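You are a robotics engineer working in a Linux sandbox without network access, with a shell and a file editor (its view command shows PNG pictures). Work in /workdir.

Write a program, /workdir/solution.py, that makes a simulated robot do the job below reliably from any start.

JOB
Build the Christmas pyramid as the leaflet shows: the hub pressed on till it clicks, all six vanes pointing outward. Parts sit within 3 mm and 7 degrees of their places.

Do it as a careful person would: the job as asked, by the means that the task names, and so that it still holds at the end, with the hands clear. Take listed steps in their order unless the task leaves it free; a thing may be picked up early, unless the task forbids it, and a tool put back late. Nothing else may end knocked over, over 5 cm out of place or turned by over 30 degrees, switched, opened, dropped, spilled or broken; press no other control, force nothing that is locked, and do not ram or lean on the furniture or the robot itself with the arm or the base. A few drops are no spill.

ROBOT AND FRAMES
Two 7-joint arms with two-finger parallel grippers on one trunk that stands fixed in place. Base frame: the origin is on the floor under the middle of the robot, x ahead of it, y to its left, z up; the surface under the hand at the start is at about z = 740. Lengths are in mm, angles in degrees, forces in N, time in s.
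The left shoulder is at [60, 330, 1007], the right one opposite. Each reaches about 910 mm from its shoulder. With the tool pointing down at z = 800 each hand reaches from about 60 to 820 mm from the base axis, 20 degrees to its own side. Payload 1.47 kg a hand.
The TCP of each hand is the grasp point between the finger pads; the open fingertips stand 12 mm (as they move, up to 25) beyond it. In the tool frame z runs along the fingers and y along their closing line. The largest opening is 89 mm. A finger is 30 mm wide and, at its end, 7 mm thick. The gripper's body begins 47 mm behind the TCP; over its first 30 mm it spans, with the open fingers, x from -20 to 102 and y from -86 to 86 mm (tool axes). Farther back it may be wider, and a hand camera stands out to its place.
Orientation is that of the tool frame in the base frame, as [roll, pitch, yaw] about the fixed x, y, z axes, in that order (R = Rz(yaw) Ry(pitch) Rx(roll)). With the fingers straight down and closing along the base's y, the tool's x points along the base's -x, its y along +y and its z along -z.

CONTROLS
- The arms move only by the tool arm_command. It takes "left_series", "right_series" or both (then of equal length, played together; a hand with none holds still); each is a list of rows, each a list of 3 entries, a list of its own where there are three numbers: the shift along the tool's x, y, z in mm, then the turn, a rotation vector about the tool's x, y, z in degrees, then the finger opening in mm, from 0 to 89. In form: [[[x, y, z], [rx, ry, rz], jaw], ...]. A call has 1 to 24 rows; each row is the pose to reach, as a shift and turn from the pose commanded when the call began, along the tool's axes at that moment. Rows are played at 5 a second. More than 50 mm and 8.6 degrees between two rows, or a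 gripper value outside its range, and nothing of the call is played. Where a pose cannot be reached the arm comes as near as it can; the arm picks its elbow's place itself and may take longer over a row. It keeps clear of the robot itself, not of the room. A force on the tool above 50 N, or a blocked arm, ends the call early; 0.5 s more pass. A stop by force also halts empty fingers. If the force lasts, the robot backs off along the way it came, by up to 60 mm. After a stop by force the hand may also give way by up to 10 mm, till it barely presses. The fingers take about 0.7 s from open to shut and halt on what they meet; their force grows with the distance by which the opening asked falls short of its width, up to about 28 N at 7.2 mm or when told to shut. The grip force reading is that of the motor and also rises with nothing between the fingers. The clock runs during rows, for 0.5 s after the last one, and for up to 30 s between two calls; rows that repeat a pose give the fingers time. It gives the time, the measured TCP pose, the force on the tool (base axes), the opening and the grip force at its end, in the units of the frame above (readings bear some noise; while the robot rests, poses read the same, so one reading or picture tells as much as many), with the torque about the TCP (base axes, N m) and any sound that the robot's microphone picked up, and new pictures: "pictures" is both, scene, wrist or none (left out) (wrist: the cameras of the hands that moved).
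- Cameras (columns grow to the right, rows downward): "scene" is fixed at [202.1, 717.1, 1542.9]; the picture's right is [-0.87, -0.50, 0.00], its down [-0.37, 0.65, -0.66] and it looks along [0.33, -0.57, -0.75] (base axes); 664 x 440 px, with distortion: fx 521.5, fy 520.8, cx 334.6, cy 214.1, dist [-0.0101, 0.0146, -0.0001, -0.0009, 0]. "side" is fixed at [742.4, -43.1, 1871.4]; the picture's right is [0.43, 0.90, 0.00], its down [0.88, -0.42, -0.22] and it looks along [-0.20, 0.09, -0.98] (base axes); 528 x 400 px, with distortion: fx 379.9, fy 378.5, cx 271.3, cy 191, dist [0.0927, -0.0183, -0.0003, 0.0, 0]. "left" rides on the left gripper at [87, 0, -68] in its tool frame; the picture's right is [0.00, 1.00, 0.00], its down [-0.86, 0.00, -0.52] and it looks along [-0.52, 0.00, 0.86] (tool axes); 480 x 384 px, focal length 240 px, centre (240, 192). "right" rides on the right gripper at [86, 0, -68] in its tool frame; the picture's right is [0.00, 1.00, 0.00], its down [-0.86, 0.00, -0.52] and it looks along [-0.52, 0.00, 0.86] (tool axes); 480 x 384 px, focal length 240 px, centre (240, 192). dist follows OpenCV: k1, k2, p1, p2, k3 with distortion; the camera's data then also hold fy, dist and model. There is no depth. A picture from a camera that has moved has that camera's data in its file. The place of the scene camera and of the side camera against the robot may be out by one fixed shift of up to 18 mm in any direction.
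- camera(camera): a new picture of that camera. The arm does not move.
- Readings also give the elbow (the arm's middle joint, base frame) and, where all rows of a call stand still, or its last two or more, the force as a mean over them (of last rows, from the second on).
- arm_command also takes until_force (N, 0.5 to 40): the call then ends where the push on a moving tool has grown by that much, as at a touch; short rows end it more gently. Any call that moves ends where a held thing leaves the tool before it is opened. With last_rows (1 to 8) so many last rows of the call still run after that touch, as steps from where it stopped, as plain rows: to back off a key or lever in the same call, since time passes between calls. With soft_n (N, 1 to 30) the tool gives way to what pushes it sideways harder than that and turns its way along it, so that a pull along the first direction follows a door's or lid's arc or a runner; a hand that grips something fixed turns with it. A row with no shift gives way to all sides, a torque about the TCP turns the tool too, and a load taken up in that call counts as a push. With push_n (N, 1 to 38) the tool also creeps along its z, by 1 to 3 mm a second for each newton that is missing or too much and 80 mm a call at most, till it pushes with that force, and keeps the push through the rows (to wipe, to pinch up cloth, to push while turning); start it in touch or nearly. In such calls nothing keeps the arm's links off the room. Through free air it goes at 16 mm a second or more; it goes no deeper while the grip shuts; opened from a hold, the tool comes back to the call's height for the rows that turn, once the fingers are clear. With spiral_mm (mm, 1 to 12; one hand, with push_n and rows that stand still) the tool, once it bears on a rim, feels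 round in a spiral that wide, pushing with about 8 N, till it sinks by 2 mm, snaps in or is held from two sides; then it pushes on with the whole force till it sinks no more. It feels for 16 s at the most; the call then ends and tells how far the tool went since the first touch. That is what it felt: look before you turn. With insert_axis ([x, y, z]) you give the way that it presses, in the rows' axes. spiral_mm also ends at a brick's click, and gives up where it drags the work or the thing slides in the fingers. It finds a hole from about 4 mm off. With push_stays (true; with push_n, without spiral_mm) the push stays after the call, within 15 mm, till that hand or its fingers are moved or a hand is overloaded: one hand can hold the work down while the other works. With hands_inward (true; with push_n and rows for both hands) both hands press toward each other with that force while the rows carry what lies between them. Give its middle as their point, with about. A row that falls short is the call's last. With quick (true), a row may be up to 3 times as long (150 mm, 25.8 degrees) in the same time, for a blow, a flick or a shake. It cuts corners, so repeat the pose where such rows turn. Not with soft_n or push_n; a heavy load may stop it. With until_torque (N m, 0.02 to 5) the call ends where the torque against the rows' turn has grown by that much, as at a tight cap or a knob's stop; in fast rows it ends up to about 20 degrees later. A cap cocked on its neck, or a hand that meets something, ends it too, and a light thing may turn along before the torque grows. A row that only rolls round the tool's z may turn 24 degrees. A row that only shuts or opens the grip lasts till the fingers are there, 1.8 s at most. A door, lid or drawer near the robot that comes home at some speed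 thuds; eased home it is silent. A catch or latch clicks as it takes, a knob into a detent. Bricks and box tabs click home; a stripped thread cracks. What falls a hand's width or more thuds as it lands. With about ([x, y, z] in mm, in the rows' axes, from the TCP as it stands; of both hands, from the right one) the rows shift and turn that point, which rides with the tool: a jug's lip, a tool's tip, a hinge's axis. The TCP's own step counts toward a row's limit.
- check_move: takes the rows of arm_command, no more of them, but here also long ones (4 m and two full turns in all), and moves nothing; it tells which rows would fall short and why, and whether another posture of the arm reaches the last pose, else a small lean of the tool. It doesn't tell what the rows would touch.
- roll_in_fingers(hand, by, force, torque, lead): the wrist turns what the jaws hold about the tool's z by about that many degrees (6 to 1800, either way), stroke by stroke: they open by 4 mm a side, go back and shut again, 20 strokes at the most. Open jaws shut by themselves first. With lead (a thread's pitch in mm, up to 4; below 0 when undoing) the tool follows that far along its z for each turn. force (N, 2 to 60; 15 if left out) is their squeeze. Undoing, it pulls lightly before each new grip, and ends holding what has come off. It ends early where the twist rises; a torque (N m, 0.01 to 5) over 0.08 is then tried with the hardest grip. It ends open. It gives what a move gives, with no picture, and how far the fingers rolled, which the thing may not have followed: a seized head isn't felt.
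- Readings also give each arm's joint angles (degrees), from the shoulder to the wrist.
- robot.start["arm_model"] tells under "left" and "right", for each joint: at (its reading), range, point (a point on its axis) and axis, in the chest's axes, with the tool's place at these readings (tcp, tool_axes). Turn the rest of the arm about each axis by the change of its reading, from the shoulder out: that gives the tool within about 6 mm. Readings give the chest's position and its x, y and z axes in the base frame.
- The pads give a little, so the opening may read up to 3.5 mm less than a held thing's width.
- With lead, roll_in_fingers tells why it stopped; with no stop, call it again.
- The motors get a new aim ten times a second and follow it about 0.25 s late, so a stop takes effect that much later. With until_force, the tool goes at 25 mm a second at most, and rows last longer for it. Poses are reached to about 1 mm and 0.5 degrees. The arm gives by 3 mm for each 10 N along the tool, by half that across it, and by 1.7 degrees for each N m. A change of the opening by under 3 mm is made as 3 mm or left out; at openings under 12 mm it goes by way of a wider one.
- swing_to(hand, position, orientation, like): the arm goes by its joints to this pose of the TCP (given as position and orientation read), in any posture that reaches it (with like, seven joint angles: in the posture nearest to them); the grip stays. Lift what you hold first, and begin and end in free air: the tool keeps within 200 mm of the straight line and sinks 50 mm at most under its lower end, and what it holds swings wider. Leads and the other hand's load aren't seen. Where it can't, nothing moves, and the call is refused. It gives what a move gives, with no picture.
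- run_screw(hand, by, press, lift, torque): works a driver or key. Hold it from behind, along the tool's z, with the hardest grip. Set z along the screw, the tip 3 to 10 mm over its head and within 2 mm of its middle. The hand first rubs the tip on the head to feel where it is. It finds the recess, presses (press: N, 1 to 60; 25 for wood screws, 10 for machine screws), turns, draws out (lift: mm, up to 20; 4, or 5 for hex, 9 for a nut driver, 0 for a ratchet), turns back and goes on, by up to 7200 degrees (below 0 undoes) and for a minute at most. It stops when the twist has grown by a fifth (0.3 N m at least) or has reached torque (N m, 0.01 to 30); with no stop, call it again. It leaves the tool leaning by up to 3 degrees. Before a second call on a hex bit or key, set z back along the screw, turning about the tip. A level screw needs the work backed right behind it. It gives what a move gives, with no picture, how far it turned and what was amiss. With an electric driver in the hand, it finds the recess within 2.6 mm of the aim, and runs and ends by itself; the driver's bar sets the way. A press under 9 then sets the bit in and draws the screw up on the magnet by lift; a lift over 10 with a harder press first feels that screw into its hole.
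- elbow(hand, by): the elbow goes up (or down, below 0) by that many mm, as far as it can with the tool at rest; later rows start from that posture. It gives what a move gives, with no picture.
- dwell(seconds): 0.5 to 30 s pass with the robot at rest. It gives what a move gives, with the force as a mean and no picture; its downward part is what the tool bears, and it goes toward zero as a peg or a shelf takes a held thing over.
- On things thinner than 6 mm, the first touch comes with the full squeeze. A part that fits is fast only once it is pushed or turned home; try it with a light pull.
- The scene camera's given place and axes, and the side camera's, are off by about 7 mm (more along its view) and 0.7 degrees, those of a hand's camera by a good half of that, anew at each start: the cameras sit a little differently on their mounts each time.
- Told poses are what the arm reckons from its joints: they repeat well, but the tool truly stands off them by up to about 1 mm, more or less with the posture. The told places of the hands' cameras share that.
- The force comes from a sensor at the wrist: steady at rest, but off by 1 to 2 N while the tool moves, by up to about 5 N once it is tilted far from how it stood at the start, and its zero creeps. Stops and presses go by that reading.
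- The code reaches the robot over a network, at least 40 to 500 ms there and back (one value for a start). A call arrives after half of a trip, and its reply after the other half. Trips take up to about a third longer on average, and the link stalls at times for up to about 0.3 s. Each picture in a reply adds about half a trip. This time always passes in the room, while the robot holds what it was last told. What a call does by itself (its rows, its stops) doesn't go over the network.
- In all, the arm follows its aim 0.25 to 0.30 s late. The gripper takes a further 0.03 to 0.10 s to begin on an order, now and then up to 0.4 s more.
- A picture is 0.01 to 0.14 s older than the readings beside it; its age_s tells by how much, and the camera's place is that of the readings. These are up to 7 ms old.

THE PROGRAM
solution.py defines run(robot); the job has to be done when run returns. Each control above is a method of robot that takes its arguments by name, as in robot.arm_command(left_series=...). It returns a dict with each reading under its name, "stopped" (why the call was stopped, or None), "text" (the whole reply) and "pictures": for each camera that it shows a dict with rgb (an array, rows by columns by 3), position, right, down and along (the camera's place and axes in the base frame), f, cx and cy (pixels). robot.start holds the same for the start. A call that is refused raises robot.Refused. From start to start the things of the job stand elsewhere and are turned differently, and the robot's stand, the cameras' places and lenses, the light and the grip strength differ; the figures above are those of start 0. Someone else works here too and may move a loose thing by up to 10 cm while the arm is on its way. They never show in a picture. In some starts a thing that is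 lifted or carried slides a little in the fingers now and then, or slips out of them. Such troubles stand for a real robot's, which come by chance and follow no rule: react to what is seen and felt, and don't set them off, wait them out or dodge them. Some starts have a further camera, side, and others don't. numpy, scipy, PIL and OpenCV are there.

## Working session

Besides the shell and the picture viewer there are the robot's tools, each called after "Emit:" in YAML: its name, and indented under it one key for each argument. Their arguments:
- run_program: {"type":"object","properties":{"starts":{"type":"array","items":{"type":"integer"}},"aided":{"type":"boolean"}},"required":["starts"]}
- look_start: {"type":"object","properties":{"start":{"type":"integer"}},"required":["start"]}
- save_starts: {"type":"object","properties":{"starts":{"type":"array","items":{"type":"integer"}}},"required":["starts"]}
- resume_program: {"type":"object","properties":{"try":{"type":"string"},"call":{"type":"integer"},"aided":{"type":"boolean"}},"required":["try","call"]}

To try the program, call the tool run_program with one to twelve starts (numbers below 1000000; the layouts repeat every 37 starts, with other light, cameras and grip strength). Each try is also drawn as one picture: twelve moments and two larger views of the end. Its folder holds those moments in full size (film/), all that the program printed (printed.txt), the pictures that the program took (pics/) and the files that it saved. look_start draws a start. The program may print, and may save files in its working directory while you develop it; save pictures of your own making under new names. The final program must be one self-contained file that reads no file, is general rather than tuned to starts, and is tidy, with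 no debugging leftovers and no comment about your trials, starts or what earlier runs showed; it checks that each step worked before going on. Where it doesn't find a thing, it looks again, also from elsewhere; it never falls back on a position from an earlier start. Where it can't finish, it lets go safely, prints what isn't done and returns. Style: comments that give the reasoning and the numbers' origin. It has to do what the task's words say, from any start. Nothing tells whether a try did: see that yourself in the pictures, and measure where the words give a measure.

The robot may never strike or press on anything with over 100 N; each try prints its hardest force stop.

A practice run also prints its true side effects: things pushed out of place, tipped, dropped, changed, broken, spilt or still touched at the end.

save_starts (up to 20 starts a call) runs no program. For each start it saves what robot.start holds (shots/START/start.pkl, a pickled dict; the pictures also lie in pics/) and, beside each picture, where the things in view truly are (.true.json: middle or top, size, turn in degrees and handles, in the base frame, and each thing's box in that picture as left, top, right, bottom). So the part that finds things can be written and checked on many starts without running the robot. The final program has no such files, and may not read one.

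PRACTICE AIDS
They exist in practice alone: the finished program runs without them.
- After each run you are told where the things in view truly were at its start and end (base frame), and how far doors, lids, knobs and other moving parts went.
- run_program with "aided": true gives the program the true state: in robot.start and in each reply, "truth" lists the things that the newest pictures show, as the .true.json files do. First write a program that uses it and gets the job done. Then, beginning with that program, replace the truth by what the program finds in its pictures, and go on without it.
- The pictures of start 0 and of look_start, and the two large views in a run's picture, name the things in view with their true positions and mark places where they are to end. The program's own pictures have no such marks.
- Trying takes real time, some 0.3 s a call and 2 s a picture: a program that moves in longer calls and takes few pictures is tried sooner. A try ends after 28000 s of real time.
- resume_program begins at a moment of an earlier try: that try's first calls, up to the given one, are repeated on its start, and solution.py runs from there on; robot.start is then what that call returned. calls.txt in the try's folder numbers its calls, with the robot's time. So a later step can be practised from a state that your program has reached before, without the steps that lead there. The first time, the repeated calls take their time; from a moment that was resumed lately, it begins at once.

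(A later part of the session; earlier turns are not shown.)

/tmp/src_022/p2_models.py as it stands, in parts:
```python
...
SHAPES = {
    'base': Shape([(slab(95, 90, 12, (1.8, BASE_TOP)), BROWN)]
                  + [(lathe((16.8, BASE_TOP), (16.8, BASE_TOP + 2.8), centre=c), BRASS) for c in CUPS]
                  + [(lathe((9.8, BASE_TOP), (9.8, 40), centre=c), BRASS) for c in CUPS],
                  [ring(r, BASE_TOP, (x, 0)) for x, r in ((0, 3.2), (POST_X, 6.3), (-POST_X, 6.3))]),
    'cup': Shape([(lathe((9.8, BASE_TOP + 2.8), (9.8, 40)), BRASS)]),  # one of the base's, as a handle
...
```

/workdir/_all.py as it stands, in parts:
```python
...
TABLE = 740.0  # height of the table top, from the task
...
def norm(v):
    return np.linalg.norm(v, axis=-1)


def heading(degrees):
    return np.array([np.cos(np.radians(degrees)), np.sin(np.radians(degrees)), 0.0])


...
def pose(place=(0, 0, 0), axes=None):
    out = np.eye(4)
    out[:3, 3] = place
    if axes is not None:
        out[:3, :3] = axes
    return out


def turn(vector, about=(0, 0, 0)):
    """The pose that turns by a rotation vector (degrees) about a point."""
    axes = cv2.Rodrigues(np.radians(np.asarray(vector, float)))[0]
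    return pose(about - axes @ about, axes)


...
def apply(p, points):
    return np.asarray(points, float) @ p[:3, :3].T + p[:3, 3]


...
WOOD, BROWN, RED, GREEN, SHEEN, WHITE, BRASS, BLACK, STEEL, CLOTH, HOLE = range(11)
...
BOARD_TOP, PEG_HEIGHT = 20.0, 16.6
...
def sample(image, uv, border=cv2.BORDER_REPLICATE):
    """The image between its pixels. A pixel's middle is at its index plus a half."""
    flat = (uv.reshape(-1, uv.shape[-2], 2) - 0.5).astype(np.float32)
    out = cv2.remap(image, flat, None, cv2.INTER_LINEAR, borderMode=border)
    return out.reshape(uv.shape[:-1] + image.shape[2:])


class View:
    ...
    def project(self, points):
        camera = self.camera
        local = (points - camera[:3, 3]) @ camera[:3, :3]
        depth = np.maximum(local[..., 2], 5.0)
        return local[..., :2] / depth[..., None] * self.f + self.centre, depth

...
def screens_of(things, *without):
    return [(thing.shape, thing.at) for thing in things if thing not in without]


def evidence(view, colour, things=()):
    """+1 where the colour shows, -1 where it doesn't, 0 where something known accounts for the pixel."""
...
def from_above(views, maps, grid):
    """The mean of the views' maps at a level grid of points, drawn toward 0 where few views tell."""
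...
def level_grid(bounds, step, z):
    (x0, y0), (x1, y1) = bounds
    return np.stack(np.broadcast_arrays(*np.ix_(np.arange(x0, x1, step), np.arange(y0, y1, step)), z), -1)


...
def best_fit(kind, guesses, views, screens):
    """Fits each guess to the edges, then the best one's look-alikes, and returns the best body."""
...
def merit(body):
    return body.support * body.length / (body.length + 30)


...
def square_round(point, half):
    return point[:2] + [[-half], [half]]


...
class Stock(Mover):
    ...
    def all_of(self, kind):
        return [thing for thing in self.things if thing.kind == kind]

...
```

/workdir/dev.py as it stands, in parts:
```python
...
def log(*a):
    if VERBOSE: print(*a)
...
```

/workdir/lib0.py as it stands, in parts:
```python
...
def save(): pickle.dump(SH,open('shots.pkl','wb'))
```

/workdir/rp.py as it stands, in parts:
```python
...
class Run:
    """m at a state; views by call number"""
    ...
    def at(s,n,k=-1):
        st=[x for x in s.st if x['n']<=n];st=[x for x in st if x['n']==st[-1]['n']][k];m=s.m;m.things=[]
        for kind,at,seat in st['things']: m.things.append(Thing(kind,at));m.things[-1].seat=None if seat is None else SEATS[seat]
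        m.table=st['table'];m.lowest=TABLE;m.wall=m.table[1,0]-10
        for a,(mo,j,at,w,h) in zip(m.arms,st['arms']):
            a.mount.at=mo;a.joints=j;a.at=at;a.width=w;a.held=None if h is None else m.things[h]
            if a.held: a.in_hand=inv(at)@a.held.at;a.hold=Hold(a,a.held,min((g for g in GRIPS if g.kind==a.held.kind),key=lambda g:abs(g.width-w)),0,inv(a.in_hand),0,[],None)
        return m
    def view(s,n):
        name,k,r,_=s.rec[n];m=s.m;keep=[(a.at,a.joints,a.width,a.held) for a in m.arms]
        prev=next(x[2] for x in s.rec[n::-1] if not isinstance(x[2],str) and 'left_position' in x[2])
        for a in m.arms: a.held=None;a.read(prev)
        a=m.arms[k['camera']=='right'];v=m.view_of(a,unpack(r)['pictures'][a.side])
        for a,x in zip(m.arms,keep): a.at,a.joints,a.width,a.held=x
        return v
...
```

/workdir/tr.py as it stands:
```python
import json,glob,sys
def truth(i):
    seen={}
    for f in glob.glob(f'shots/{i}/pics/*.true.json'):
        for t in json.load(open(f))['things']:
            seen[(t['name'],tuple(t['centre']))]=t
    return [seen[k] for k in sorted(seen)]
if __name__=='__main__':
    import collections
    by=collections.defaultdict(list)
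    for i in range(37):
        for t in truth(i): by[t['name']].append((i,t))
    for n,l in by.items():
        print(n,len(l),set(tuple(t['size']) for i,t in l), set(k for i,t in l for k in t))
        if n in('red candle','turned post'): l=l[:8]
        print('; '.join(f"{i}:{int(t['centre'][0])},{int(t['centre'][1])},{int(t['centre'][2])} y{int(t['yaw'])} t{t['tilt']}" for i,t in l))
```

```bash
cd /workdir; cat src/p6_stock.py
```

```text
# ---------------------------------------------------------------------------------------------
# Knowing where everything is
# ---------------------------------------------------------------------------------------------

ORDER = ('spindle', 'fir', 'post', 'bar', 'candle', 'hub', 'vane')  # the leaflet's steps 2 to 8
TABLE_DEPTH = 690.0  # from the wall to the near edge, as measured; only used to aim the cameras


class Seat:
    """A place for a part on its host, and how far the part sinks into it (`depth`)."""

    def __init__(self, kind, host, place, depth, yaw=0.0):
        self.kind, self.host, self.depth = kind, host, depth
        self.on_host = pose(place) @ turn(yaw * Z)


# The yaws are those of the leaflet's view from above.
SEATS = [Seat('spindle', 'base', (0, 0, BASE_TOP - 18), 18, yaw=30),
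         *(Seat('fir', 'spindle', FIR_CIRCLE * heading(a) + (PLATTER_TOP - 10) * Z, 10) for a in (0, 120, 240)),
         *(Seat('post', 'base', (x, 0, BASE_TOP - 17), 17) for x in (POST_X, -POST_X)),
         Seat('bar', 'base', (0, 0, BASE_TOP + 120.5), 47.5),
         *(Seat('candle', 'base', (*cup, 26), 14) for cup in CUPS),
         Seat('hub', 'spindle', (0, 0, 176.3), 9.7, yaw=30),
         *(Seat('vane', 'hub', SLOT_CIRCLE * heading(a) + (HUB_TOP - 12) * Z, 12, yaw=a) for a in range(0, 360, 60))]


def yaw_between(a, b):
    """How far the second pose is turned about the first one's z."""
    local = inv(a) @ b
    return np.degrees(np.arctan2(local[1, 0] - local[0, 1], local[0, 0] + local[1, 1]))


def turned_like(kind, goal, at):
    """The goal, turned about its axis as near to a pose as the part's likeness allows."""
    yaw, period = yaw_between(goal, at), PERIOD[kind]
    return goal @ turn((period * round(yaw / period) if period else yaw) * Z)


def coloured(kind, at, views, things=()):
    return cover(kind, at[None, :3, :3], at[None, :3, 3], views, [evidence(view, MAIN_COLOUR[kind], things) for view in views])[0]


def square_round(point, half):
    return point[:2] + [[-half], [half]]


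def within(point, bounds):
    return ((point[:2] > bounds[0]) & (point[:2] < bounds[1])).all()


def eyes_round(target, distances, elevations, step=20):
    return np.array([target + distance * (np.cos(up) * heading(a) + np.sin(up) * Z)
                     for distance in distances for up in np.radians(elevations) for a in range(0, 360, step)])


def off_square(eyes, target, other_eye):
    """Rates eyes by how nearly they look at the target from the same side as another, or from across."""
    return sum(1.5 * (unit((eyes - target) * axes) @ unit((other_eye - target) * axes)) ** 2 for axes in (1, X + Y))


class Stock(Mover):
    """The list of things, and how they are built onto each other."""

    def __init__(self, robot):
        super().__init__(robot)
        self.last_seen = None  # where a thing was that has gone, or is in doubt

    def all_of(self, kind):
        return [thing for thing in self.things if thing.kind == kind]

    def built(self, kind):
        return [thing for thing in self.all_of(kind) if thing.seat or kind in SLABS]

    def loose(self, kind):
        return [thing for thing in self.all_of(kind) if not thing.seat]

    def missing(self, kind):
        return (1 if kind in SLABS else sum(seat.kind == kind for seat in SEATS)) - len(self.all_of(kind))

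    def host(self, seat):
        return next(iter(self.built(seat.host)), None)

    def seat_pose(self, seat):
        return self.host(seat).at @ seat.on_host

    def free_seats(self, kind):
        return [seat for seat in SEATS if seat.kind == kind and self.host(seat)
                and not any(thing.seat is seat for thing in self.things)]

    def undone(self):
        return [kind for kind in ORDER if sum(part.fast for part in self.built(kind)) < sum(seat.kind == kind for seat in SEATS)]

    def due(self):
        return next(iter(self.undone()), None)

    def riders(self, host):
        """All that is built onto a thing, and onto that in turn."""
        first = [thing for thing in self.things if thing.seat and self.host(thing.seat) is host]
        return first + [thing for rider in first for thing in self.riders(rider)]

    def pinned(self, thing):
        """Whether a later part holds a built one in its place."""
        return bool(thing.seat and self.built({'spindle': 'bar', 'post': 'bar', 'bar': 'hub'}.get(thing.kind)))

    def sits(self, kind, at, seat):
        """Whether a part is in a seat. A hub that is not pressed home yet rests higher."""
        local = inv(self.seat_pose(seat)) @ at
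        off = apply(local, seat.depth * Z) - seat.depth * Z
        yaw = yaw_between(turned_like(kind, np.eye(4), local), local) if kind in ('bar', 'vane') else 0
        return norm(off[:2]) < 4 and abs(off[2]) < 3 + seat.depth * (kind == 'hub') and np.hypot(angle(local[:3, 2], Z), yaw) < 7

    def install(self, part, seat):
        """Notes a part as built in. Some stand flat on their shoulders, and the bar holds the spindle upright."""
        part.seat = seat
        part.square = part.kind in ('post', 'bar', 'hub') and part.tilt < 1.5
        self.update(part, part.at)
        for spindle in self.built('spindle') if part.kind == 'bar' else ():
            spindle.square = True
            self.update(spindle, spindle.at)

    def carry(self, thing, at):
        move = at @ inv(thing.at)
        for moved in (thing, *self.riders(thing)):
            moved.at = squared(move @ moved.at)

    def update(self, thing, at):
        """Takes a new pose for a thing, as far as its place allows it; what is built onto it goes along."""
        if thing.kind in SLABS:
            at = flat_on_table(at)
        elif thing.square:
            at = upright(at, thing.shape.middle)
        if thing.kind == 'spindle' and self.pinned(thing):
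            # The bar's hole leaves the rod 0.7 mm of play.
            off = (self.built('bar')[0].at - at)[:3, 3] * (X + Y)
            at = pose(unit(off) * max(norm(off) - 0.6, 0)) @ at
        if thing.kind == 'hub' and thing.seat:
            spindle = self.host(thing.seat)
            self.carry(spindle, spindle.at @ turn(yaw_between(thing.at, at) * Z))
        self.carry(thing, at)

    def forget(self, thing):
        gone = [thing, *self.riders(thing)]
        self.things = [other for other in self.things if other not in gone]
        self.last_seen = thing.middle

    @staticmethod
    def body_of(thing, doubt=1.0):
        """The thing as a body to measure, as free to move as its place lets it be."""
        yaw = 8 if PERIOD.get(thing.kind) else 0.1
        if thing.kind in SLABS:
            return Body(thing.shape, thing.at, doubt * np.array((4, 4, 1.5, 0.15, 0.15, 3)))
        if thing.seat:
            tilt = 0.25 if thing.square else 2
            return Body(thing.shape, thing.at, doubt * np.array((2.5, 2.5, 2, tilt, tilt, yaw)), pose(5 * Z))
        tilt = 1 if thing.tilt < 3 else 4
        return Body(thing.shape, thing.at, (3, 3, 3, tilt, tilt, yaw))


class Watcher(Stock):
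    """Keeps the list of things true to what the cameras show."""

    def __init__(self, robot):
        super().__init__(robot)
        self.table, self.finger_views, self.searches = None, {}, 0

    def calibrate(self):
        """Finds each hand camera's true place from the outlines of its own fingers at three openings."""
        views = []
        for opening in (25, 55, OPEN):
            rows = [[[0, 0, 0], [0, 0, 0], opening]] * 2
            reply = self.robot.arm_command(left_series=rows, right_series=rows, pictures='none')
            for arm in self.arms:
                arm.read(reply)
            for arm in self.arms:
                picture, width = self.robot.camera(camera=arm.side)['pictures'][arm.side], round(arm.width, 1)
                views.append(self.view_of(arm, picture))
                self.finger_views[View(picture, np.eye(4), arm.mount, [(links(width), np.eye(4))], arm.cloth)] = pads(width)
        self.fit_mounts([], [], WIDE)
        return views[-2:]

    def fit_mounts(self, views, things, reaches):
        """The fingers fix a camera's place well but its aim less so; large things seen from all round fix that."""
        fingers = Body(pads(OPEN), np.eye(4), np.full(6, 0.001))
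        fingers.shape_in = self.finger_views.get
        bodies = [Body(thing.shape, thing.at, (5, 5, 0.5, 0.1, 0.1, 2)) for thing in things]
        for body in bodies:
            body.shape_in = dict.fromkeys(views, body.shape).get
        fit([*self.finger_views, *views], [fingers, *bodies], reaches=reaches,
            slack=[0.001] * len(self.finger_views) + [0.3] * len(views), mounts=[arm.mount for arm in self.arms])
        for thing, body in zip(things, bodies):
            self.update(thing, body.at)

    def look_or_clear(self, arm, *where, **wishes):
        """As look_from; if the other arm is in the way, it goes home first."""
        view = self.look_from(arm, *where, **wishes)
        if view is None and self.park(self.other(arm)):
            view = self.look_from(arm, *where, **wishes)
        return view

    def survey(self, shift=0.0):
        """Pictures of the whole table from 380 mm over it, each arm taking its own side.

        The gripper is held on a different side for each, which shows up errors in the camera's aim.
        """
        views, wall, middle = [], self.table[1, 0], self.table[:, 1].mean()
        for arm in self.arms:
            out = np.sign(arm.chain.shoulder[1]) * Y
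            if not arm.held:
                self.preset(arm, OPEN)
            for before, aside, hand_side in ((420, 110, -out), (610, 120, -X), (610, 370, -X), (400, 380, out)):
                target = np.array([wall - before + 40 + shift, middle, TABLE]) + (aside + shift) * out
                eyes = [target + (-back, 0, up) for up in (380, 440) for back in (40, 120, 200)]
                views.append(self.look_or_clear(arm, eyes, target, (0, 1, 2, 1.5, 2.5, 3.5), hand_side=1.5 * hand_side))
        return [view for view in views if view]

    def look_round(self, target, count, distances, elevations, sights=None):
        """Pictures of a place from sides that differ, each by whichever free hand has the better view."""
        views, eyes = [], eyes_round(target, distances, elevations, 30)
        free = [arm for arm in self.arms if not arm.held]
        for _ in range(count):
            costs = norm(eyes - target) / 150 + sum(off_square(eyes, target, view.eye) for view in views[-1:])
            for view in views:
                costs = costs + 4 * ramp(unit(eyes - target) @ unit(view.eye - target), 0.3, 1)
            arm = min(free, key=lambda arm: next(self.viewpoints(arm, eyes, target, costs, sights), (np.inf,))[0])
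            self.preset(arm, OPEN)
            views += filter(None, [self.look_or_clear(arm, eyes, target, costs, sights=sights)])
        return views

    def fly_high(self):
        """While a thing may be anywhere, the hands stay over the tallest: the spindle, or the pyramid."""
        tops = [apply(thing.at, thing.shape.points)[:, 2].max() for thing in self.things if thing.seat]
        self.keep_over = max([TABLE + 195, *tops])

    def sought(self):
        return any(self.missing(kind) for kind in (*ORDER, 'base'))

    def first_look(self):
        self.fly_high()
        views = self.calibrate()
        self.table = find_table(views)
        if self.table is None:
            raise Mishap('the table is not to be seen')
        self.wall = self.table[1, 0] - 150  # the leaflet's upper edge is some 100 mm from the wall
        views += self.survey()
        self.table = find_table(views)
        self.find_slabs(views)
        self.fit_mounts(views, [thing for thing in self.things if thing.kind != 'leaflet'], (6, 4, 3, 2, 2))
        self.find_missing(views, self.table)
        if self.sought() and not any(thing.creeps for thing in self.things):
            self.search()

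    def search(self):
        """Looks for what is amiss: round where it was last seen, over the whole table, and into the pyramid.

        Each search takes other viewpoints than the one before.
        """
        log('search', [k for k in SHAPES if k != 'cup' and self.missing(k)], self.last_seen)
        spot, shift = self.last_seen, (0, 40, -40, 80, -80)[self.searches % 5]
        self.searches += 1
        self.fly_high()
        if spot is not None:
            spot = np.r_[spot[:2] + shift / 2, TABLE + 30]
            self.take_stock(self.look_round(spot, 4, (330, 400, 470), (50, 65, 80)), square_round(spot, 200))
        if spot is None or self.sought():
            self.take_stock(self.survey(shift or 20), self.table)
        self.keep_over = None
        for base in self.all_of('base') if self.sought() else ():
            views = self.look_round(base.middle + (70 + shift / 2) * Z, 4, (280, 350), (25, 40, 55))
            self.take_stock(views, square_round(base.middle, 170), top=TABLE + 250)
        self.last_seen = None
        log(' found; missing', [k for k in SHAPES if k != 'cup' and self.missing(k)])

    def take_stock(self, views, bounds, top=TABLE + 60):
        bounds = np.clip(bounds, *self.table)
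        self.refind_base(views)
        self.refind_rotor(views)
        self.review(views, bounds)
        self.find_missing(views, bounds, top)

    def refind_base(self, views):
        """Measures the base again. If it has been moved, all that is built on it has gone along."""
        for base in self.all_of('base'):
            def fitted(at):
                return fit(views, [self.body_of(Thing('base', at))], screens_of(others), COARSE, slack=0.5, spacing=6)[0]

            others = [thing for thing in self.things if thing not in (base, *self.riders(base))]
            body = fitted(base.at)
            found = merit(body) < 0.6 and body.length > 400 and find_slab('base', views, others, self.table)
            if found:
                body = max(body, fitted(turned_like('base', found.at, base.at)), key=merit)
            log('  refind base %.2f %.0f' % (merit(body), body.length), np.round(apart(base.at, body.at), 1))
            if merit(body) > 0.45 and body.length > 400:
                self.update(base, body.at)

    def refind_rotor(self, views):
        """The rotor turns at a touch, and without the bar it tips by 3 degrees. It is fitted as a whole."""
        def fitted(at):
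            body = self.body_of(top, 1.5)
            body.shape, body.at, body.guess = whole, at, at
            return fit(views, [body], screens, COARSE, slack=1.0, spacing=5)[0]

        def worth(body):
            """Of poses that look alike, the one nearest to the old is believed."""
            return merit(body) - 0.1 * ramp(apart(body.at, top.at)[1], 0, 15) - apart(body.at, top.at)[1] / 3000

        for top in (self.built('hub') + self.built('spindle'))[:1]:
            parts = [top, *self.riders(top)]
            whole = Shape([(apply(inv(top.at), corners), colour) for part in parts
                           for corners, colour in zip(part.pieces(), part.shape.colours)], top.shape.holes)
            screens = screens_of(self.things, *parts)
            best = first = fitted(top.at)
            if merit(best) < 0.72 and best.length > 150:
                tips = [turn(3.3 * heading(a), top.at[:3, 3]) @ upright(top.at, 0 * Z) for a in range(0, 360, 60)]
                best = max([best, *map(fitted, [] if top.square else tips)], key=worth)
                half = 180 if len(parts) > 1 else PERIOD[top.kind] // 2
                best = max([best, *(fitted(best.at @ turn(yaw * Z)) for yaw in range(-half, half, 12))], key=worth)
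            log('  rotor %.2f -> %.2f' % (merit(first), merit(best)), '%.0f' % best.length, np.round(apart(top.at, best.at), 1))
            if merit(best) > 0.5 and best.length > 150:
                self.update(top, best.at)

    def find_slabs(self, views):
        for kind in ('leaflet', 'base', 'dark board', 'light board'):
            found = self.missing(kind) and find_slab(kind, views, self.things, self.table)
            if found:
                self.things.append(found)
        if not self.missing('leaflet'):
            self.wall = self.table[1, 0] - 10

    def find_seated(self, views):
        """Finds parts that are in their seats already."""
        for kind in ORDER:
            for seat in self.free_seats(kind):
                at = self.seat_pose(seat)
                near = best_views(views, apply(at, SHAPES[kind].middle), 4)
                if near and self.missing(kind):
                    body = best_fit(kind, [at], near, screens_of(self.things))
                    if self.shows(kind, body, near, self.things) and self.sits(kind, body.at, seat):
                        self.things.append(Thing(kind, body.at, near))
                        self.install(self.things[-1], seat)

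    @staticmethod
    def shows(kind, body, views, others, least=0.5):
        """Whether the body's outline lies on edges, and its colour within them where no other thing is."""
        return merit(body) > least and coloured(kind, body.at, views, others) > -0.1

    def gone(self, thing, views):
        """Whether the views show the thing's place, and there neither its colour nor its outline."""
        near, others = best_views(views, thing.middle, 3), [other for other in self.things if other is not thing]
        if not near or (thing.kind not in SLABS and coloured(thing.kind, thing.at, near, others) > -0.3):
            return False
        body = fit(near, [self.body_of(thing)], screens_of(others), (6, 4, 2), slack=0.5, spacing=6)[0]
        if body.support < 0.6: log('  review', thing.kind, 'support %.2f length %.0f' % (body.support, body.length))
        return body.support < 0.35 and body.length > (400 if thing.kind in SLABS else 40)

    def review(self, views, bounds, sure=True):
        """Finds the things within bounds that are gone, and forgets them.

        Views that are not `sure` only cast doubt on the pyramid, which a search then clears up.
        """
        held = [arm.held for arm in self.arms]
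        for thing in list(self.things):
            if (thing in self.things and thing not in held and thing.kind != 'leaflet' and not self.pinned(thing) and not thing.creeps
                    and within(thing.middle, bounds) and self.gone(thing, views)):
                if thing.kind == 'base' or (thing.seat and not sure):
                    self.last_seen = thing.middle
                    return
                self.forget(thing)

    def find_missing(self, views, bounds, top=TABLE + 60):
        self.find_slabs(views)
        self.find_seated(views)
        for kind in MAIN_COLOUR:
            if kind == 'post':
                self.find_posts_on_board(views)
            if self.missing(kind):
                self.things += find_parts(kind, self.missing(kind), views, self.things, bounds, top)
            if kind == 'spindle':
                self.find_creeping(views, bounds)
        for part in [part for kind in ORDER for part in self.loose(kind) if not any(part is arm.held for arm in self.arms)]:
            for seat in self.free_seats(part.kind):
                if self.sits(part.kind, part.at, seat):
                    self.install(part, seat)

    def find_creeping(self, views, bounds):
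        """Pictures of a creeping spindle do not agree, so it is sought in each alone, the newest first."""
        for view in views[::-1]:
            if self.missing('spindle'):
                self.things += [found for found in find_parts('spindle', 1, [view], self.things, bounds, TABLE + 45) if found.creeps]

    def find_posts_on_board(self, views):
        """Posts have the light board's colour, so they are sought by their edges at its holes."""
        found = []
        for board, way, hole in itertools.product(self.all_of('light board') * bool(self.missing('post')), (1, -1), POST_HOLES):
            at = board.at @ pose((*np.multiply(way, hole), BOARD_TOP - POST_HOLE_DEPTH))
            near = best_views(views, apply(at, SHAPES['post'].middle), 5)
            if near:
                body = fit(near, [Body(SHAPES['post'], at, (1.5, 1.5, 1, 0.7, 0.7, 0.1))], screens_of(self.things), (4, 3, 2), 0.4, 3)[0]
                found.append((merit(body), Thing('post', body.at, near)))
        for worth, post in sorted(found, key=lambda pair: -pair[0]):
            TRACE.append(('post', worth))
            if worth > 0.5 and self.missing('post') and all(norm(post.middle - other.middle) > 20 for other in self.all_of('post')):
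                self.things.append(post)
```

```bash
cd /workdir; cat src/p3b_search.py; cat rp.py
```

```text
# ---------------------------------------------------------------------------------------------
# Finding things
# ---------------------------------------------------------------------------------------------

# The colour by which each part is sought, and the turns about its own z that leave it the same.
MAIN_COLOUR = {'spindle': WHITE, 'hub': WOOD, 'bar': RED, 'post': WOOD, 'candle': RED, 'fir': GREEN, 'vane': WOOD}
PERIOD = {'base': 180, 'cup': 0, 'spindle': 120, 'hub': 60, 'bar': 180, 'post': 0, 'candle': 0, 'fir': 0, 'vane': 360}


def screens_of(things, *without):
    return [(thing.shape, thing.at) for thing in things if thing not in without]


def evidence(view, colour, things=()):
    """+1 where the colour shows, -1 where it doesn't, 0 where something known accounts for the pixel."""
    known = [piece for thing in things for piece, own in zip(thing.pieces(), thing.shape.colours)
             if thing.kind not in SLABS or own in (colour, WHITE, BRASS)]
    out = view.colour(colour) / np.float32(127.5) - 1
    out[view.screened | view.mask(known, 3)] = 0
    return out


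def from_above(views, maps, grid):
    """The mean of the views' maps at a level grid of points, drawn toward 0 where few views tell."""
    total, weight = np.zeros((2, *grid.shape[:2]), np.float32)
    for view, image in zip(views, maps):
        uv, depth = view.project(grid)
        seen = sample(image, uv, cv2.BORDER_CONSTANT) * (depth > 50)
        total += seen
        weight += np.abs(seen)
    return total / (weight + 0.7)


def level_grid(bounds, step, z):
    (x0, y0), (x1, y1) = bounds
    return np.stack(np.broadcast_arrays(*np.ix_(np.arange(x0, x1, step), np.arange(y0, y1, step)), z), -1)


def find_table(views):
    """The corners (near right, far left) of the green table top, as far as the views show it."""
    grid = level_grid(((100, -1000), (1500, 1000)), 8, TABLE)
    green = from_above(views, [evidence(view, CLOTH) for view in views], grid) > 0.3
    green = grid[ndimage.binary_opening(green, np.ones((5, 5)))][:, :2]
    return np.array([green.min(0), green.max(0)]) if len(green) > 500 else None


def find_slab(kind, views, things, table):
    """Finds one of the large flat things: its colours within its outline, and not around it."""
    shape, step = SHAPES[kind], 4
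    grid = level_grid(table + [[-20], [20]], step, TABLE + (5 if kind == 'leaflet' else BOARD_TOP))
    pieces = {colour: np.flatnonzero(shape.colours == colour)[-4:] for colour in set(shape.colours)}
    plans = {colour: from_above(views, [evidence(view, colour, things) for view in views], grid) for colour in pieces}
    size = step * int(norm(shape.points[:, :2]).max() / step + 5)
    square = level_grid(((-size, -size), (size + 1, size + 1)), step, 0.0)
    kernels = {}
    for colour, chosen in pieces.items():
        gap = np.min([shape.gaps(square.reshape(-1, 3) + shape.centres[k, 2] * Z)[:, k] for k in chosen], 0)
        front = square[..., 0].ravel() < (40 if kind == 'leaflet' else np.inf)  # behind the leaflet all is white
        inside, around = front & (gap < 0), front & (gap > 3) & (gap < 16)
        kernels[colour] = (inside / inside.sum() - around / around.sum()).reshape(square.shape[:2]) / 2 / len(pieces)
    best = (0.35, None)
    for yaw in (range(-45, 46, 3) if kind == 'leaflet' else range(0, 180, 3)):
        spin = cv2.getRotationMatrix2D((size / step, size / step), yaw, 1)
        score = sum(cv2.filter2D(plans[colour], -1, cv2.warpAffine(kernel, spin, kernel.shape), borderType=cv2.BORDER_CONSTANT)
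                    for colour, kernel in kernels.items())
        if score.max() > best[0]:
            best = (score.max(), pose((*grid.reshape(-1, 3)[score.argmax(), :2], TABLE)) @ turn(yaw * Z))
    if best[1] is None:
        return None
    # The base is nearly square, so only its edges and holes tell which way it is turned.
    bodies = [fit(views, [Body(shape, best[1] @ turn(yaw * Z), (8, 8, 0.5, 0.1, 0.1, 3))], screens_of(things),
                  reaches=(10, 6, 3, 2), slack=0.5, spacing=6)[0] for yaw in ((0, 90) if kind == 'base' else (0,))]
    best = max(bodies, key=merit)
    return Thing(kind, flat_on_table(best.at), views) if merit(best) > 0.4 else None


def flat_on_table(at):
    return pose((*at[:2, 3], TABLE)) @ turn(azimuth(at[:3, 0]) * Z)


@lru_cache(maxsize=None)
def patches(kind):
    """Even samples of the part's surface in its main colour, with normals as long as their share of it."""
    shape, random = SHAPES[kind], np.random.default_rng(0)
    hulls = [hull for hull, colour in zip(shape.hulls, shape.colours) if colour == MAIN_COLOUR[kind]]
    corners = np.vstack([hull.points[hull.simplices] for hull in hulls])
    normals = np.vstack([hull.equations[:, :3] for hull in hulls])
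    areas = norm(np.cross(corners[:, 1] - corners[:, 0], corners[:, 2] - corners[:, 0]))
    chosen = random.choice(len(areas), 3000, p=areas / areas.sum())
    points = (corners[chosen] * random.dirichlet((1, 1, 1), len(chosen))[..., None]).sum(1)
    outside = shape.gaps(points + 0.3 * normals[chosen]).min(1) > 0
    points, normals = points[outside], normals[chosen][outside]
    keep, far = [0], np.inf
    while len(keep) < 110:
        far = np.minimum(far, norm(points - points[keep[-1]]) + 4 * norm(normals - normals[keep[-1]]))
        keep.append(far.argmax())
    return points[keep], normals[keep] * 4 / len(keep)


def lying(kind):
    """How a part is turned when it lies on its side, as follows from its outline."""
    if kind == 'vane':
        return [turn(-7 * Y) @ turn(roll * X) for roll in (-86, 94)]
    return [turn({'fir': 95, 'spindle': 107}.get(kind, 90) * X)]


@lru_cache(maxsize=None)
def attitudes(kind):
    """Orientations to try for a part: upright ones, lying ones, and random ones for all the rest."""
    yaws = [turn(yaw * Z) for yaw in range(0, 360, 8)]
    return (np.array(yaws[:1 if PERIOD[kind] < 180 else None])[:, :3, :3],
            np.array([yaw @ rest for yaw in yaws for rest in lying(kind)])[:, :3, :3],
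            Rotation.random(2000 if kind == 'vane' else 200, random_state=0).as_matrix())


def cover(kind, axes, places, views, maps):
    """For many poses, how much of the part's colour the part would cover, less the rest that it would."""
    points, normals = patches(kind)
    turned = axes.transpose(0, 2, 1)
    world = points @ turned + places[:, None]
    score = 0
    for view, image in zip(views, maps):
        facing = np.maximum((unit(view.eye - world[:, 0])[:, None] @ axes)[:, 0] @ normals.T, 0)
        score = score + (facing * sample(image, view.project(world)[0], cv2.BORDER_CONSTANT)).sum(1)
    sunk = TABLE - 3 - world[..., 2].min(1)
    return score / len(views) - 0.03 * np.maximum(sunk, 0)


def best_views(views, point, count):
    """The views that show a point largest, from directions that differ."""
    shown = []
    for view in views:
        uv, depth = view.project(point)
        if depth > 50 and view.shows(uv, 10) and not view.screened[int(uv[1]), int(uv[0])]:
            shown.append(view)
    chosen = []
    while shown and len(chosen) < count:
        chosen.append(min(shown, key=lambda view: norm(view.eye - point) * (
            1 + sum(ramp(angle(view.eye - point, other.eye - point), 30, 0) for other in chosen))))
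        shown.remove(chosen[-1])
    return chosen


def guesses_at(kind, point, views, maps):
    """A few unlike poses in which the part would best cover the patch of its colour at a point.

    The best poses are shaken at random by ever less, and each keeps the best of its variants.
    """
    random, points = np.random.default_rng(0), patches(kind)[0]
    middle, found = points.mean(0), []
    length = np.linalg.svd(points - middle, full_matrices=False)[2][0]
    anchors = middle + np.outer((-1, 0, 1), length) * np.std(points @ length)
    for axes, free, wanted in zip(attitudes(kind), (Z, Z, np.ones(3)), (1, 2, 4 if kind == 'vane' else 1)):
        axes, places = np.tile(axes, (3, 1, 1)), np.vstack([point - axes @ anchor for anchor in anchors])
        scores = cover(kind, axes, places, views, maps)
        for keep, size in ((25, 8), (15, 6), (10, 4), (6, 2.5), (5, 1.5)):
            order = np.argsort(-scores)[:keep * wanted]
            jitter = random.normal(size=(2, len(order), 16, 3)) * size * (np.arange(16) > 0)[:, None]
            centres = np.repeat(places[order] + axes[order] @ middle, 16, 0) + jitter[0].reshape(-1, 3)
            axes = Rotation.from_rotvec(jitter[1].reshape(-1, 3) * free, degrees=True).as_matrix() @ np.repeat(axes[order], 16, 0)
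            places = centres - axes @ middle
            scores = cover(kind, axes, places, views, maps)
            order = scores.reshape(-1, 16).argmax(1) + 16 * np.arange(len(order))
            axes, places, scores = axes[order], places[order], scores[order]
        wanted += len(found)
        for k in np.argsort(-scores):
            at = pose(places[k], axes[k])
            if len(found) < wanted and all(differ(kind, at, other) > 7 for _, other in found):
                found.append((scores[k], at))
    best = max(score for score, _ in found)
    return [at for score, at in found if score >= best - 0.5 * abs(best)]


def tipped_at(point):
    """A spindle with its platter at a point, resting on pin and rim; their sizes make it lean by 25 degrees."""
    leans = [turn(25 * heading(a)) for a in range(0, 360, 24)]
    return [pose((*(point - apply(lean, PLATTER_TOP * Z))[:2], TABLE + 3)) @ lean for lean in leans]


def differ(kind, a, b):
    """How far the part's ends are apart in two poses, its likeness under turns left aside."""
    marks = {'vane': ((0, 0, 0), (0, 0, 48), (75, 0, 28))}.get(kind, np.outer((0, SHAPES[kind].points[:, 2].max()), Z))
    if kind == 'bar':
        marks = np.array([(90, 0, 8), (-90, 0, 8)])
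        return min(norm(apply(a, marks) - apply(b, marks[::way])).max() for way in (1, -1))
    return norm(apply(a, marks) - apply(b, marks)).max()


def look_alikes(kind, at):
    """The poses that may be mistaken for this one: end over end, or turned by part of a period."""
    shape = SHAPES[kind]
    if kind == 'vane':
        return [at @ turn(180 * X, BLADE[:3, 3])]
    if kind in ('spindle', 'hub'):
        return [at @ turn(yaw * Z) for yaw in range(15, PERIOD[kind], 15)]
    if kind == 'bar':
        return [at @ turn(90 * X, shape.middle)]
    return [at @ turn(180 * X, shape.middle)] * int(at[2, 2] < 0.9)


def upright(at, about):
    return turn_onto(at[:3, 2], Z, apply(at, about)) @ at


def best_fit(kind, guesses, views, screens):
    """Fits each guess to the edges, then the best one's look-alikes, and returns the best body."""
    shape = SHAPES[kind]

    def fitted(at, reaches):
        # The bar is alike on both faces, and none of the others can stand on its head.
        if at[2, 2] < (0 if kind == 'bar' else -0.9):
            at = at @ turn(180 * X, shape.middle)
        standing = angle(at[:3, 2], Z) < 7
        tilt = 1.0 if standing else 8
        body = Body(shape, upright(at, shape.middle) if standing else at, (4, 4, 4, tilt, tilt, 10 if PERIOD[kind] else 0.1))
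        return fit(views, [body], screens, reaches, slack=0.4, spacing=3)[0]

    best = max((fitted(at, (6, 4, 2)) for at in guesses), key=merit)
    if best.support > 0.35:
        best = max((fitted(at, (5, 3, 2)) for at in [best.at, *look_alikes(kind, best.at)]), key=merit)
    return best


def merit(body):
    return body.support * body.length / (body.length + 30)


def overlap(kind, at, thing):
    """The share of a part's surface that lies on or in another thing."""
    return (thing.shape.gaps(apply(inv(thing.at) @ at, patches(kind)[0])).min(1) < 1.5).mean()


def find_parts(kind, count, views, things, bounds, top=TABLE + 60):
    """Finds up to `count` more parts of a kind within bounds, starting from patches of their colour."""
    found, colour = [], MAIN_COLOUR[kind]
    maps = {view: evidence(view, colour, things) for view in views}
    grids = np.array([level_grid(bounds, 4, z) for z in np.arange(TABLE + 6, top, 8)])
    grown = [cv2.dilate(image, np.ones((3, 3))) for image in maps.values()]
    solid = ramp(np.array([from_above(views, grown, grid) for grid in grids]), 0.2, 0.6)
    size = {'spindle': 20, 'hub': 16}.get(kind, 7)
    peaks = ndimage.gaussian_filter(solid, (0.7, size / 4, size / 4), mode='constant')
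    for _ in range(count + 8):
        if len(found) == count or peaks.max() < 0.1:
            break
        point = grids.reshape(-1, 3)[peaks.argmax()]
        peaks[norm(grids - point) < 2.5 * size] = 0
        near = best_views(views, point, 4)
        if not near:
            continue
        guesses = guesses_at(kind, point, near, [maps[view] for view in near]) + (tipped_at(point) if kind == 'spindle' else [])
        body = best_fit(kind, guesses, near, screens_of(things + found))
        covered = cover(kind, body.at[None, :3, :3], body.at[None, :3, 3], near, [maps[view] for view in near])[0]
        TRACE.append((kind, point, body, covered, len(near)))
        # A bright ground bleeds into the rim of a small part, so good edges may make up for some colour.
        if (merit(body) + 0.5 * min(covered - 0.05, 0) > 0.55
                and all(overlap(kind, body.at, thing) < 0.35 for thing in things + found if thing.kind not in SLABS)):
            found.append(Thing(kind, body.at, near))
            for view, image in maps.items():
                image[view.mask(found[-1].pieces(), 2)] = 0
            nearby = norm(grids - found[-1].middle) < found[-1].shape.radius + 40
            peaks[nearby] *= found[-1].shape.gaps(apply(inv(body.at), grids[nearby] * (1, 1, 0) + point * Z)).min(1) > 12
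    return found

TRACE = []
from dev import *
from tr import truth
def load(run):
    out=[];f=open(f'/workdir/runs/{run}/rec.pkl','rb')
    while True:
        try: out.append(pickle.load(f))
        except (EOFError,pickle.UnpicklingError): return out
def unpack(r):
    r=dict(r);r['pictures']={c:{**p,'rgb':cv2.imdecode(p['rgb'],1)} for c,p in r['pictures'].items()};return r
def views_of(run,upto=None):
    """Mover after calibration, and all later views, by call number"""
    rec=load(run);rb=Replay(rec);m=Watcher(rb);vs={-k-1:v for k,v in enumerate(m.calibrate())}
    for n,(name,k,r,_) in enumerate(rec):
        if n<=rb.n or isinstance(r,str) or (upto and n not in upto and name=='camera'): continue
        if name=='camera': a=m.arms[k['camera']=='right'];vs[n]=m.view_of(a,unpack(r)['pictures'][a.side])
        elif 'left_position' in r:
            for a in m.arms: a.read(r)
    return m,vs
class End(BaseException): pass
class Replay:
    class Refused(Exception): pass
    def __init__(s,rec,stop=None): s.rec=rec;s.start=unpack(rec[0][2]);s.n=0;s.stop=stop or len(rec)
    def __getattr__(s,name):
        def call(**k):
            s.n+=1
            if s.n>=s.stop: raise End()
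            n,kk,r,_=s.rec[s.n]
            if n!=name: raise End(f'diverged at {s.n}: {n} vs {name}')
            if isinstance(r,str): raise s.Refused(r)
            return unpack(r)
        return call
def states(run):
    out=[];f=open(f'/workdir/runs/{run}/states.pkl','rb')
    while True:
        try: out.append(pickle.load(f))
        except (EOFError,pickle.UnpicklingError): return out
class Run:
    """m at a state; views by call number"""
    def __init__(s,run):
        from fake import Fake
        s.rec=load(run);s.st=states(run);s.m=Builder(Fake(unpack(s.rec[0][2])));s.at(s.st[0]['n'])
    def at(s,n,k=-1):
        st=[x for x in s.st if x['n']<=n];st=[x for x in st if x['n']==st[-1]['n']][k];m=s.m;m.things=[]
        for kind,at,seat in st['things']: m.things.append(Thing(kind,at));m.things[-1].seat=None if seat is None else SEATS[seat]
        m.table=st['table'];m.lowest=TABLE;m.wall=m.table[1,0]-10
        for a,(mo,j,at,w,h) in zip(m.arms,st['arms']):
            a.mount.at=mo;a.joints=j;a.at=at;a.width=w;a.held=None if h is None else m.things[h]
            if a.held: a.in_hand=inv(at)@a.held.at;a.hold=Hold(a,a.held,min((g for g in GRIPS if g.kind==a.held.kind),key=lambda g:abs(g.width-w)),0,inv(a.in_hand),0,[],None)
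        return m
    def view(s,n):
        name,k,r,_=s.rec[n];m=s.m;keep=[(a.at,a.joints,a.width,a.held) for a in m.arms]
        prev=next(x[2] for x in s.rec[n::-1] if not isinstance(x[2],str) and 'left_position' in x[2])
        for a in m.arms: a.held=None;a.read(prev)
        a=m.arms[k['camera']=='right'];v=m.view_of(a,unpack(r)['pictures'][a.side])
        for a,x in zip(m.arms,keep): a.at,a.joints,a.width,a.held=x
        return v
    def last(s,n):
        """the pictures just before call n (inclusive)"""
        out=[]
        while s.rec[n][0] in('camera','dwell'): out=[n]*(s.rec[n][0]=='camera')+out;n-=1
        return out
    def show(s,ns,kinds=None,size=300,pad=25):
        ims=[];labels=[]
        for n in ns:
            m=s.at(n);T=[a.held for a in m.arms if a.held] if kinds is None else [t for t in m.things if t.kind in kinds]
            for c in s.last(n):
                v=s.view(c);ims.append(draw(v,[(t.shape,t.at) for t in T],screens_of(m.things,*T),size=size,pad=pad));labels.append(c)
        return ims,labels



def frames(run,stop=None):
    """replays with the present code; returns locals of each frame at the first exception"""
    rb=Replay(load(run),stop);rb.t=0;m=Builder(rb)
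    try: m.build()
    except BaseException as e:
        print(repr(e));tb=e.__traceback__;out={}
        while tb: out[tb.tb_frame.f_code.co_name]=dict(tb.tb_frame.f_locals);tb=tb.tb_next
        return m,out
```

```bash
cd /workdir; cat src/p2_models.py | sed -n 1,121p | grep -n -i -E "post|board" ; grep -n "class View" -A45 src/p3_vision.py | head -90
```

```text
3:BASE_TOP, POST_X = 24.0, 74.0
7:BOARD_TOP, PEG_HEIGHT = 20.0, 16.6
20:                  [ring(r, BASE_TOP, (x, 0)) for x, r in ((0, 3.2), (POST_X, 6.3), (-POST_X, 6.3))]),
33:    'post': Shape([(lathe((4.8, 0), (6, 1.5), (6, 17.1)), WOOD),
39:                 [ring(r, z, (x, 0))[::way] for x, r in ((0, 3.7), (POST_X, 4.7), (-POST_X, 4.7))
47:    'light board': Shape([(box((-140, 140), (-90, 90), (0, BOARD_TOP)), WOOD)]),
48:    'dark board': Shape([(box((-135, 135), (-100, 100), (0, BOARD_TOP)), BROWN)]),
53:# Where the light board holds the posts, and the dark board the vanes, with the depths of those holes.
54:POST_HOLES, POST_HOLE_DEPTH = [(5, 0), (5, -60)], 15.0
55:SLABS = ('base', 'light board', 'dark board', 'leaflet')
20:class View:
21-    """One picture, its camera's pose, and the grippers that may hide things in it."""
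22-
23-    def __init__(self, picture, tool, mount, screens, cloth):
24-        self.rgb = cv2.GaussianBlur(picture['rgb'].astype(np.float32), (0, 0), 0.6)
25-        self.size = np.array(self.rgb.shape[1::-1])
26-        self.f, self.centre = picture['f'], np.array([picture['cx'], picture['cy']])
27-        self.tool, self.mount, self.screens, self.cloth = tool, mount, screens, cloth
28-        self.maps = {}
29-        self.earlier = False  # whether the part in the fingers has been moved since
30-
31-    @property
32-    def camera(self):
33-        return self.tool @ self.mount.at
34-
35-    @property
36-    def eye(self):
37-        return self.camera[:3, 3]
38-
39-    def project(self, points):
40-        camera = self.camera
41-        local = (points - camera[:3, 3]) @ camera[:3, :3]
42-        depth = np.maximum(local[..., 2], 5.0)
43-        return local[..., :2] / depth[..., None] * self.f + self.centre, depth
44-
45-    def rays(self, uv):
46-        flat = (np.asarray(uv, float) - self.centre) / self.f
47-        return np.concatenate([flat, np.ones_like(flat[..., :1])], -1) @ self.camera[:3, :3].T
48-
49-    def at_height(self, uv, z):
50-        rays = self.rays(uv)
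51-        return self.eye + rays * (z - self.eye[2]) / np.minimum(rays[..., 2:], -1e-3)
52-
53-    def shows(self, uv, border=4):
54-        return ((uv > border) & (uv < self.size - border)).all(-1)
55-
56-    def may_show(self, shape, at):
57-        """Whether any of the ball round a shape lies within the picture's half diagonal of 52 degrees."""
58-        local = apply(inv(self.camera) @ at, shape.middle)
59-        return angle(local, Z) < 52 + np.degrees(np.arcsin(min(shape.radius / norm(local), 1)))
60-
61-    def colour(self, which):
62-        if which not in self.maps:
63-            self.maps[which] = colour_map(self.rgb, self.cloth, which)
64-        return self.maps[which]
65-
```

```bash
cd /workdir; cat > q16.py <<'E'
from rp import *
R=Run('022_start83');m=R.at(304);vs=[R.view(n) for n in (294,297,300,304)]
print([(t.kind,np.round(t.middle)) for t in m.things])
b=m.all_of('light board')[0]
grid=level_grid(square_round(b.middle,170),1,TABLE+BOARD_TOP+9)
ims=[]
for v in vs:
    uv,d=v.project(grid)
    ims.append(np.dstack([sample(v.rgb[...,k].astype(np.float32),uv,cv2.BORDER_CONSTANT) for k in range(3)]).astype(np.uint8))
from PIL import Image
Image.fromarray(np.vstack([np.hstack(ims[:2]),np.hstack(ims[2:])])).resize((1020,1020)).save('v/a.png')
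E
OMP_NUM_THREADS=1 python q16.py
```

```text
[('leaflet', array([852.,  74., 872.])), ('base', array([485., 155., 761.])), ('dark board', array([ 558., -182.,  750.])), ('light board', array([542., 410., 750.])), ('hub', array([369., -71., 763.])), ('bar', array([330., 128., 748.])), ('post', array([556., 351., 822.])), ('candle', array([448., 333., 782.])), ('candle', array([482., 461., 780.])), ('candle', array([438., 393., 782.])), ('candle', array([428., 452., 781.])), ('fir', array([510., 137., 802.])), ('fir', array([453., 143., 801.])), ('fir', array([486., 188., 802.])), ('vane', array([479., -97., 761.])), ('vane', array([691., 100., 750.])), ('vane', array([ 814., -266.,  748.])), ('vane', array([ 434., -299.,  750.])), ('vane', array([ 791., -184.,  750.])), ('vane', array([ 379., -214.,  751.])), ('spindle', array([483., 156., 839.]))]
```

View /workdir/v/a.png

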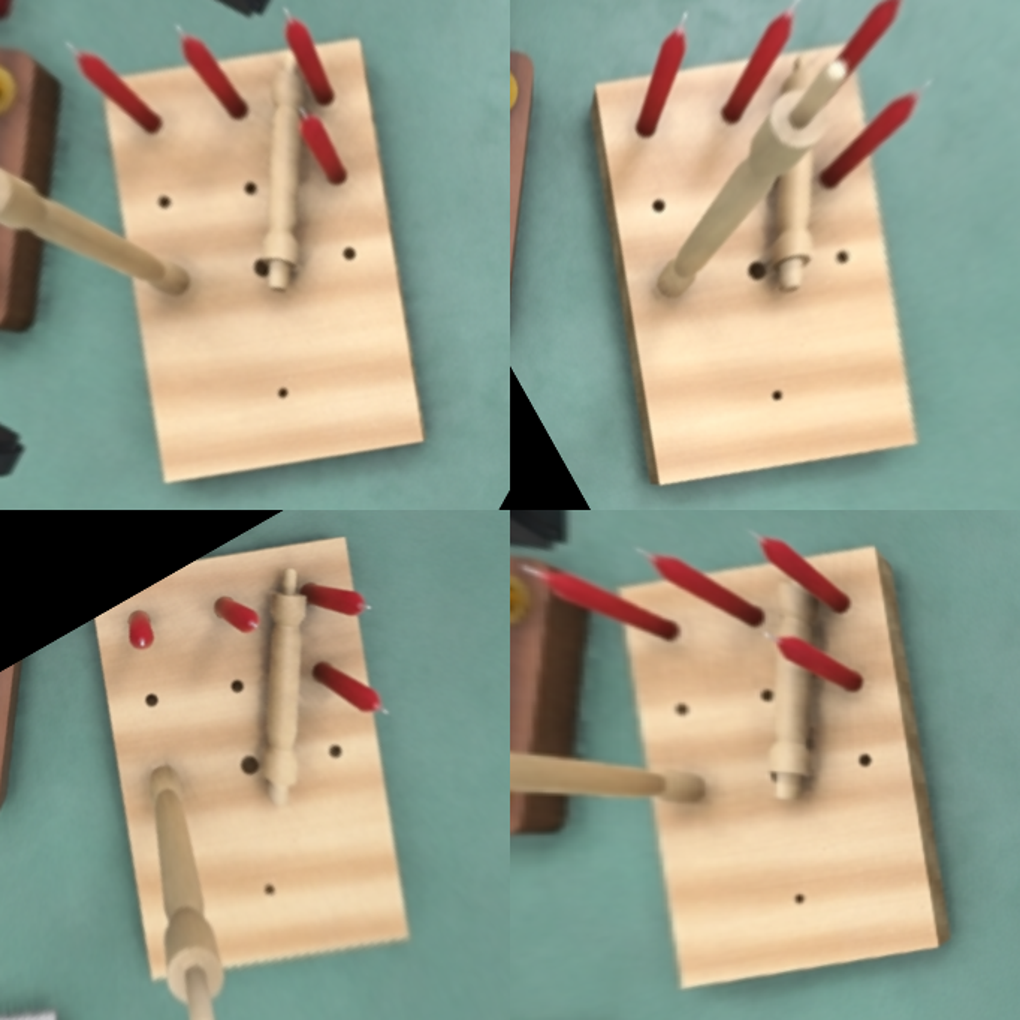

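```bash
cd /workdir; sed -n 28,40p src/p2_models.py; cat > q16.py <<'E'
from rp import *
import time
def between_shadows(views, things, bounds, z, count=6):
    """Poses for a post that lies on wood of its own colour, where it shows only as a stripe between two shadows."""
    grid, maps = level_grid(bounds, 2, z), []
    for view in views:
        grey, wood = np.log(view.rgb.sum(-1) + 1), evidence(view, WOOD, things) != 0
        maps.append(np.clip(10 * (grey - cv2.GaussianBlur(grey, (0, 0), 8)), -1, 1) * wood)
    plan, square = from_above(views, maps, grid), level_grid(((-60, -60), (61, 61)), 2, 0.0)
    yaws, scores = range(0, 180, 5), []
    for yaw in yaws:
        along, across = np.abs(square @ heading(yaw)), np.abs(square @ heading(yaw + 90))
        stripe, shadows = (along < 55) & (across < 6), (along < 55) & (np.abs(across - 12) < 3)
        scores.append(cv2.filter2D(plan, -1, stripe / stripe.sum() - shadows / shadows.sum(), borderType=cv2.BORDER_CONSTANT))
    scores, guesses = np.array(scores), []
    for _ in range(count):
        k, i, j = np.unravel_index(scores.argmax(), scores.shape)
        print('%.2f'%scores.max(),grid[i,j],yaws[k])
        guesses.append(pose(grid[i, j]) @ turn(yaws[k] * Z) @ turn(90 * Y) @ pose(-SHAPES['post'].middle))
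        scores[:, norm(grid - grid[i, j]) < 12] = 0
    return guesses
R=Run('022_start83');m=R.at(304);vs=[R.view(n) for n in (294,297,300,304)]
b=m.all_of('light board')[0];print(SHAPES['post'].middle)
t=time.time()
G=between_shadows(vs,[t for t in m.things if t is not b],square_round(b.middle,170),TABLE+BOARD_TOP+10);print(time.time()-t)
for g in G:
    for gg in (g,g@turn(180*X,SHAPES['post'].middle)):
        t=time.time();body=best_fit('post',[gg],vs,screens_of(m.things));print('%.2f'%merit(body),np.round(apply(body.at,SHAPES['post'].middle)),np.round(body.at[:3,2],2),'%.1fs'%(time.time()-t))
E
OMP_NUM_THREADS=1 python q16.py
```

```text
                     [ring(4.3, PLATTER_TOP, FIR_CIRCLE * heading(a)) for a in (0, 120, 240)]),
    'fir': Shape([(lathe((2.8, 0.2), (3.9, 1.5), (3.9, 9.8)), WOOD),
                  (lathe((11.3, 9.8), (11.4, 17.8), (8.4, 25.3)), GREEN),
                  (lathe((10.3, 25.3), (10.3, 33.3), (5.8, 41.8)), GREEN),
                  (lathe((7.8, 41.8), (0.8, 60)), GREEN)]),
    'post': Shape([(lathe((4.8, 0), (6, 1.5), (6, 17.1)), WOOD),
                   (lathe((10.6, 17.1), (10.6, 31), (7, 38)), WOOD),
                   (lathe((7, 38), (8.9, 45), (8.9, 110.6), (7, 117.6)), WOOD),
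                   (lathe((7, 117.6), (10.6, 124.5), (10.6, 137.8)), WOOD),
                   (lathe((4, 137.8), (4, 153), (2.8, 154.4)), WOOD)]),
    'bar': Shape([(slab(90, 14, 7.8, (0, 16)), RED)],
                 [ring(r, z, (x, 0))[::way] for x, r in ((0, 3.7), (POST_X, 4.7), (-POST_X, 4.7))
                  for z, way in ((16, 1), (0, -1))]),
[ 0.   0.  77.2]
1.10 [499.83 429.81 770.  ] 0
1.09 [487.83 429.81 770.  ] 0
1.05 [511.83 427.81 770.  ] 0
1.01 [475.83 429.81 770.  ] 0
0.95 [523.83 427.81 770.  ] 0
0.86 [463.83 431.81 770.  ] 175
0.16022419929504395
0.43 [499. 428. 771.] [ 1.   -0.04 -0.05] 0.2s
0.44 [500. 428. 771.] [ 1.   -0.03 -0.05] 0.2s
0.64 [488. 429. 770.] [-1.    0.05 -0.  ] 0.2s
0.64 [488. 429. 770.] [-1.    0.05 -0.  ] 0.2s
0.40 [514. 428. 771.] [ 1.   -0.02  0.02] 0.2s
0.40 [514. 428. 771.] [-1.    0.   -0.01] 0.2s
0.41 [472. 429. 770.] [-1.    0.06 -0.05] 0.2s
0.43 [476. 429. 771.] [-1.    0.06 -0.01] 0.2s
0.38 [523. 428. 771.] [ 1.   -0.01  0.01] 0.2s
0.37 [520. 428. 771.] [-1.  0. -0.] 0.2s
0.38 [464. 430. 771.] [-1.    0.09  0.02] 0.2s
0.40 [463. 431. 769.] [-0.99  0.11 -0.03] 0.2s
```

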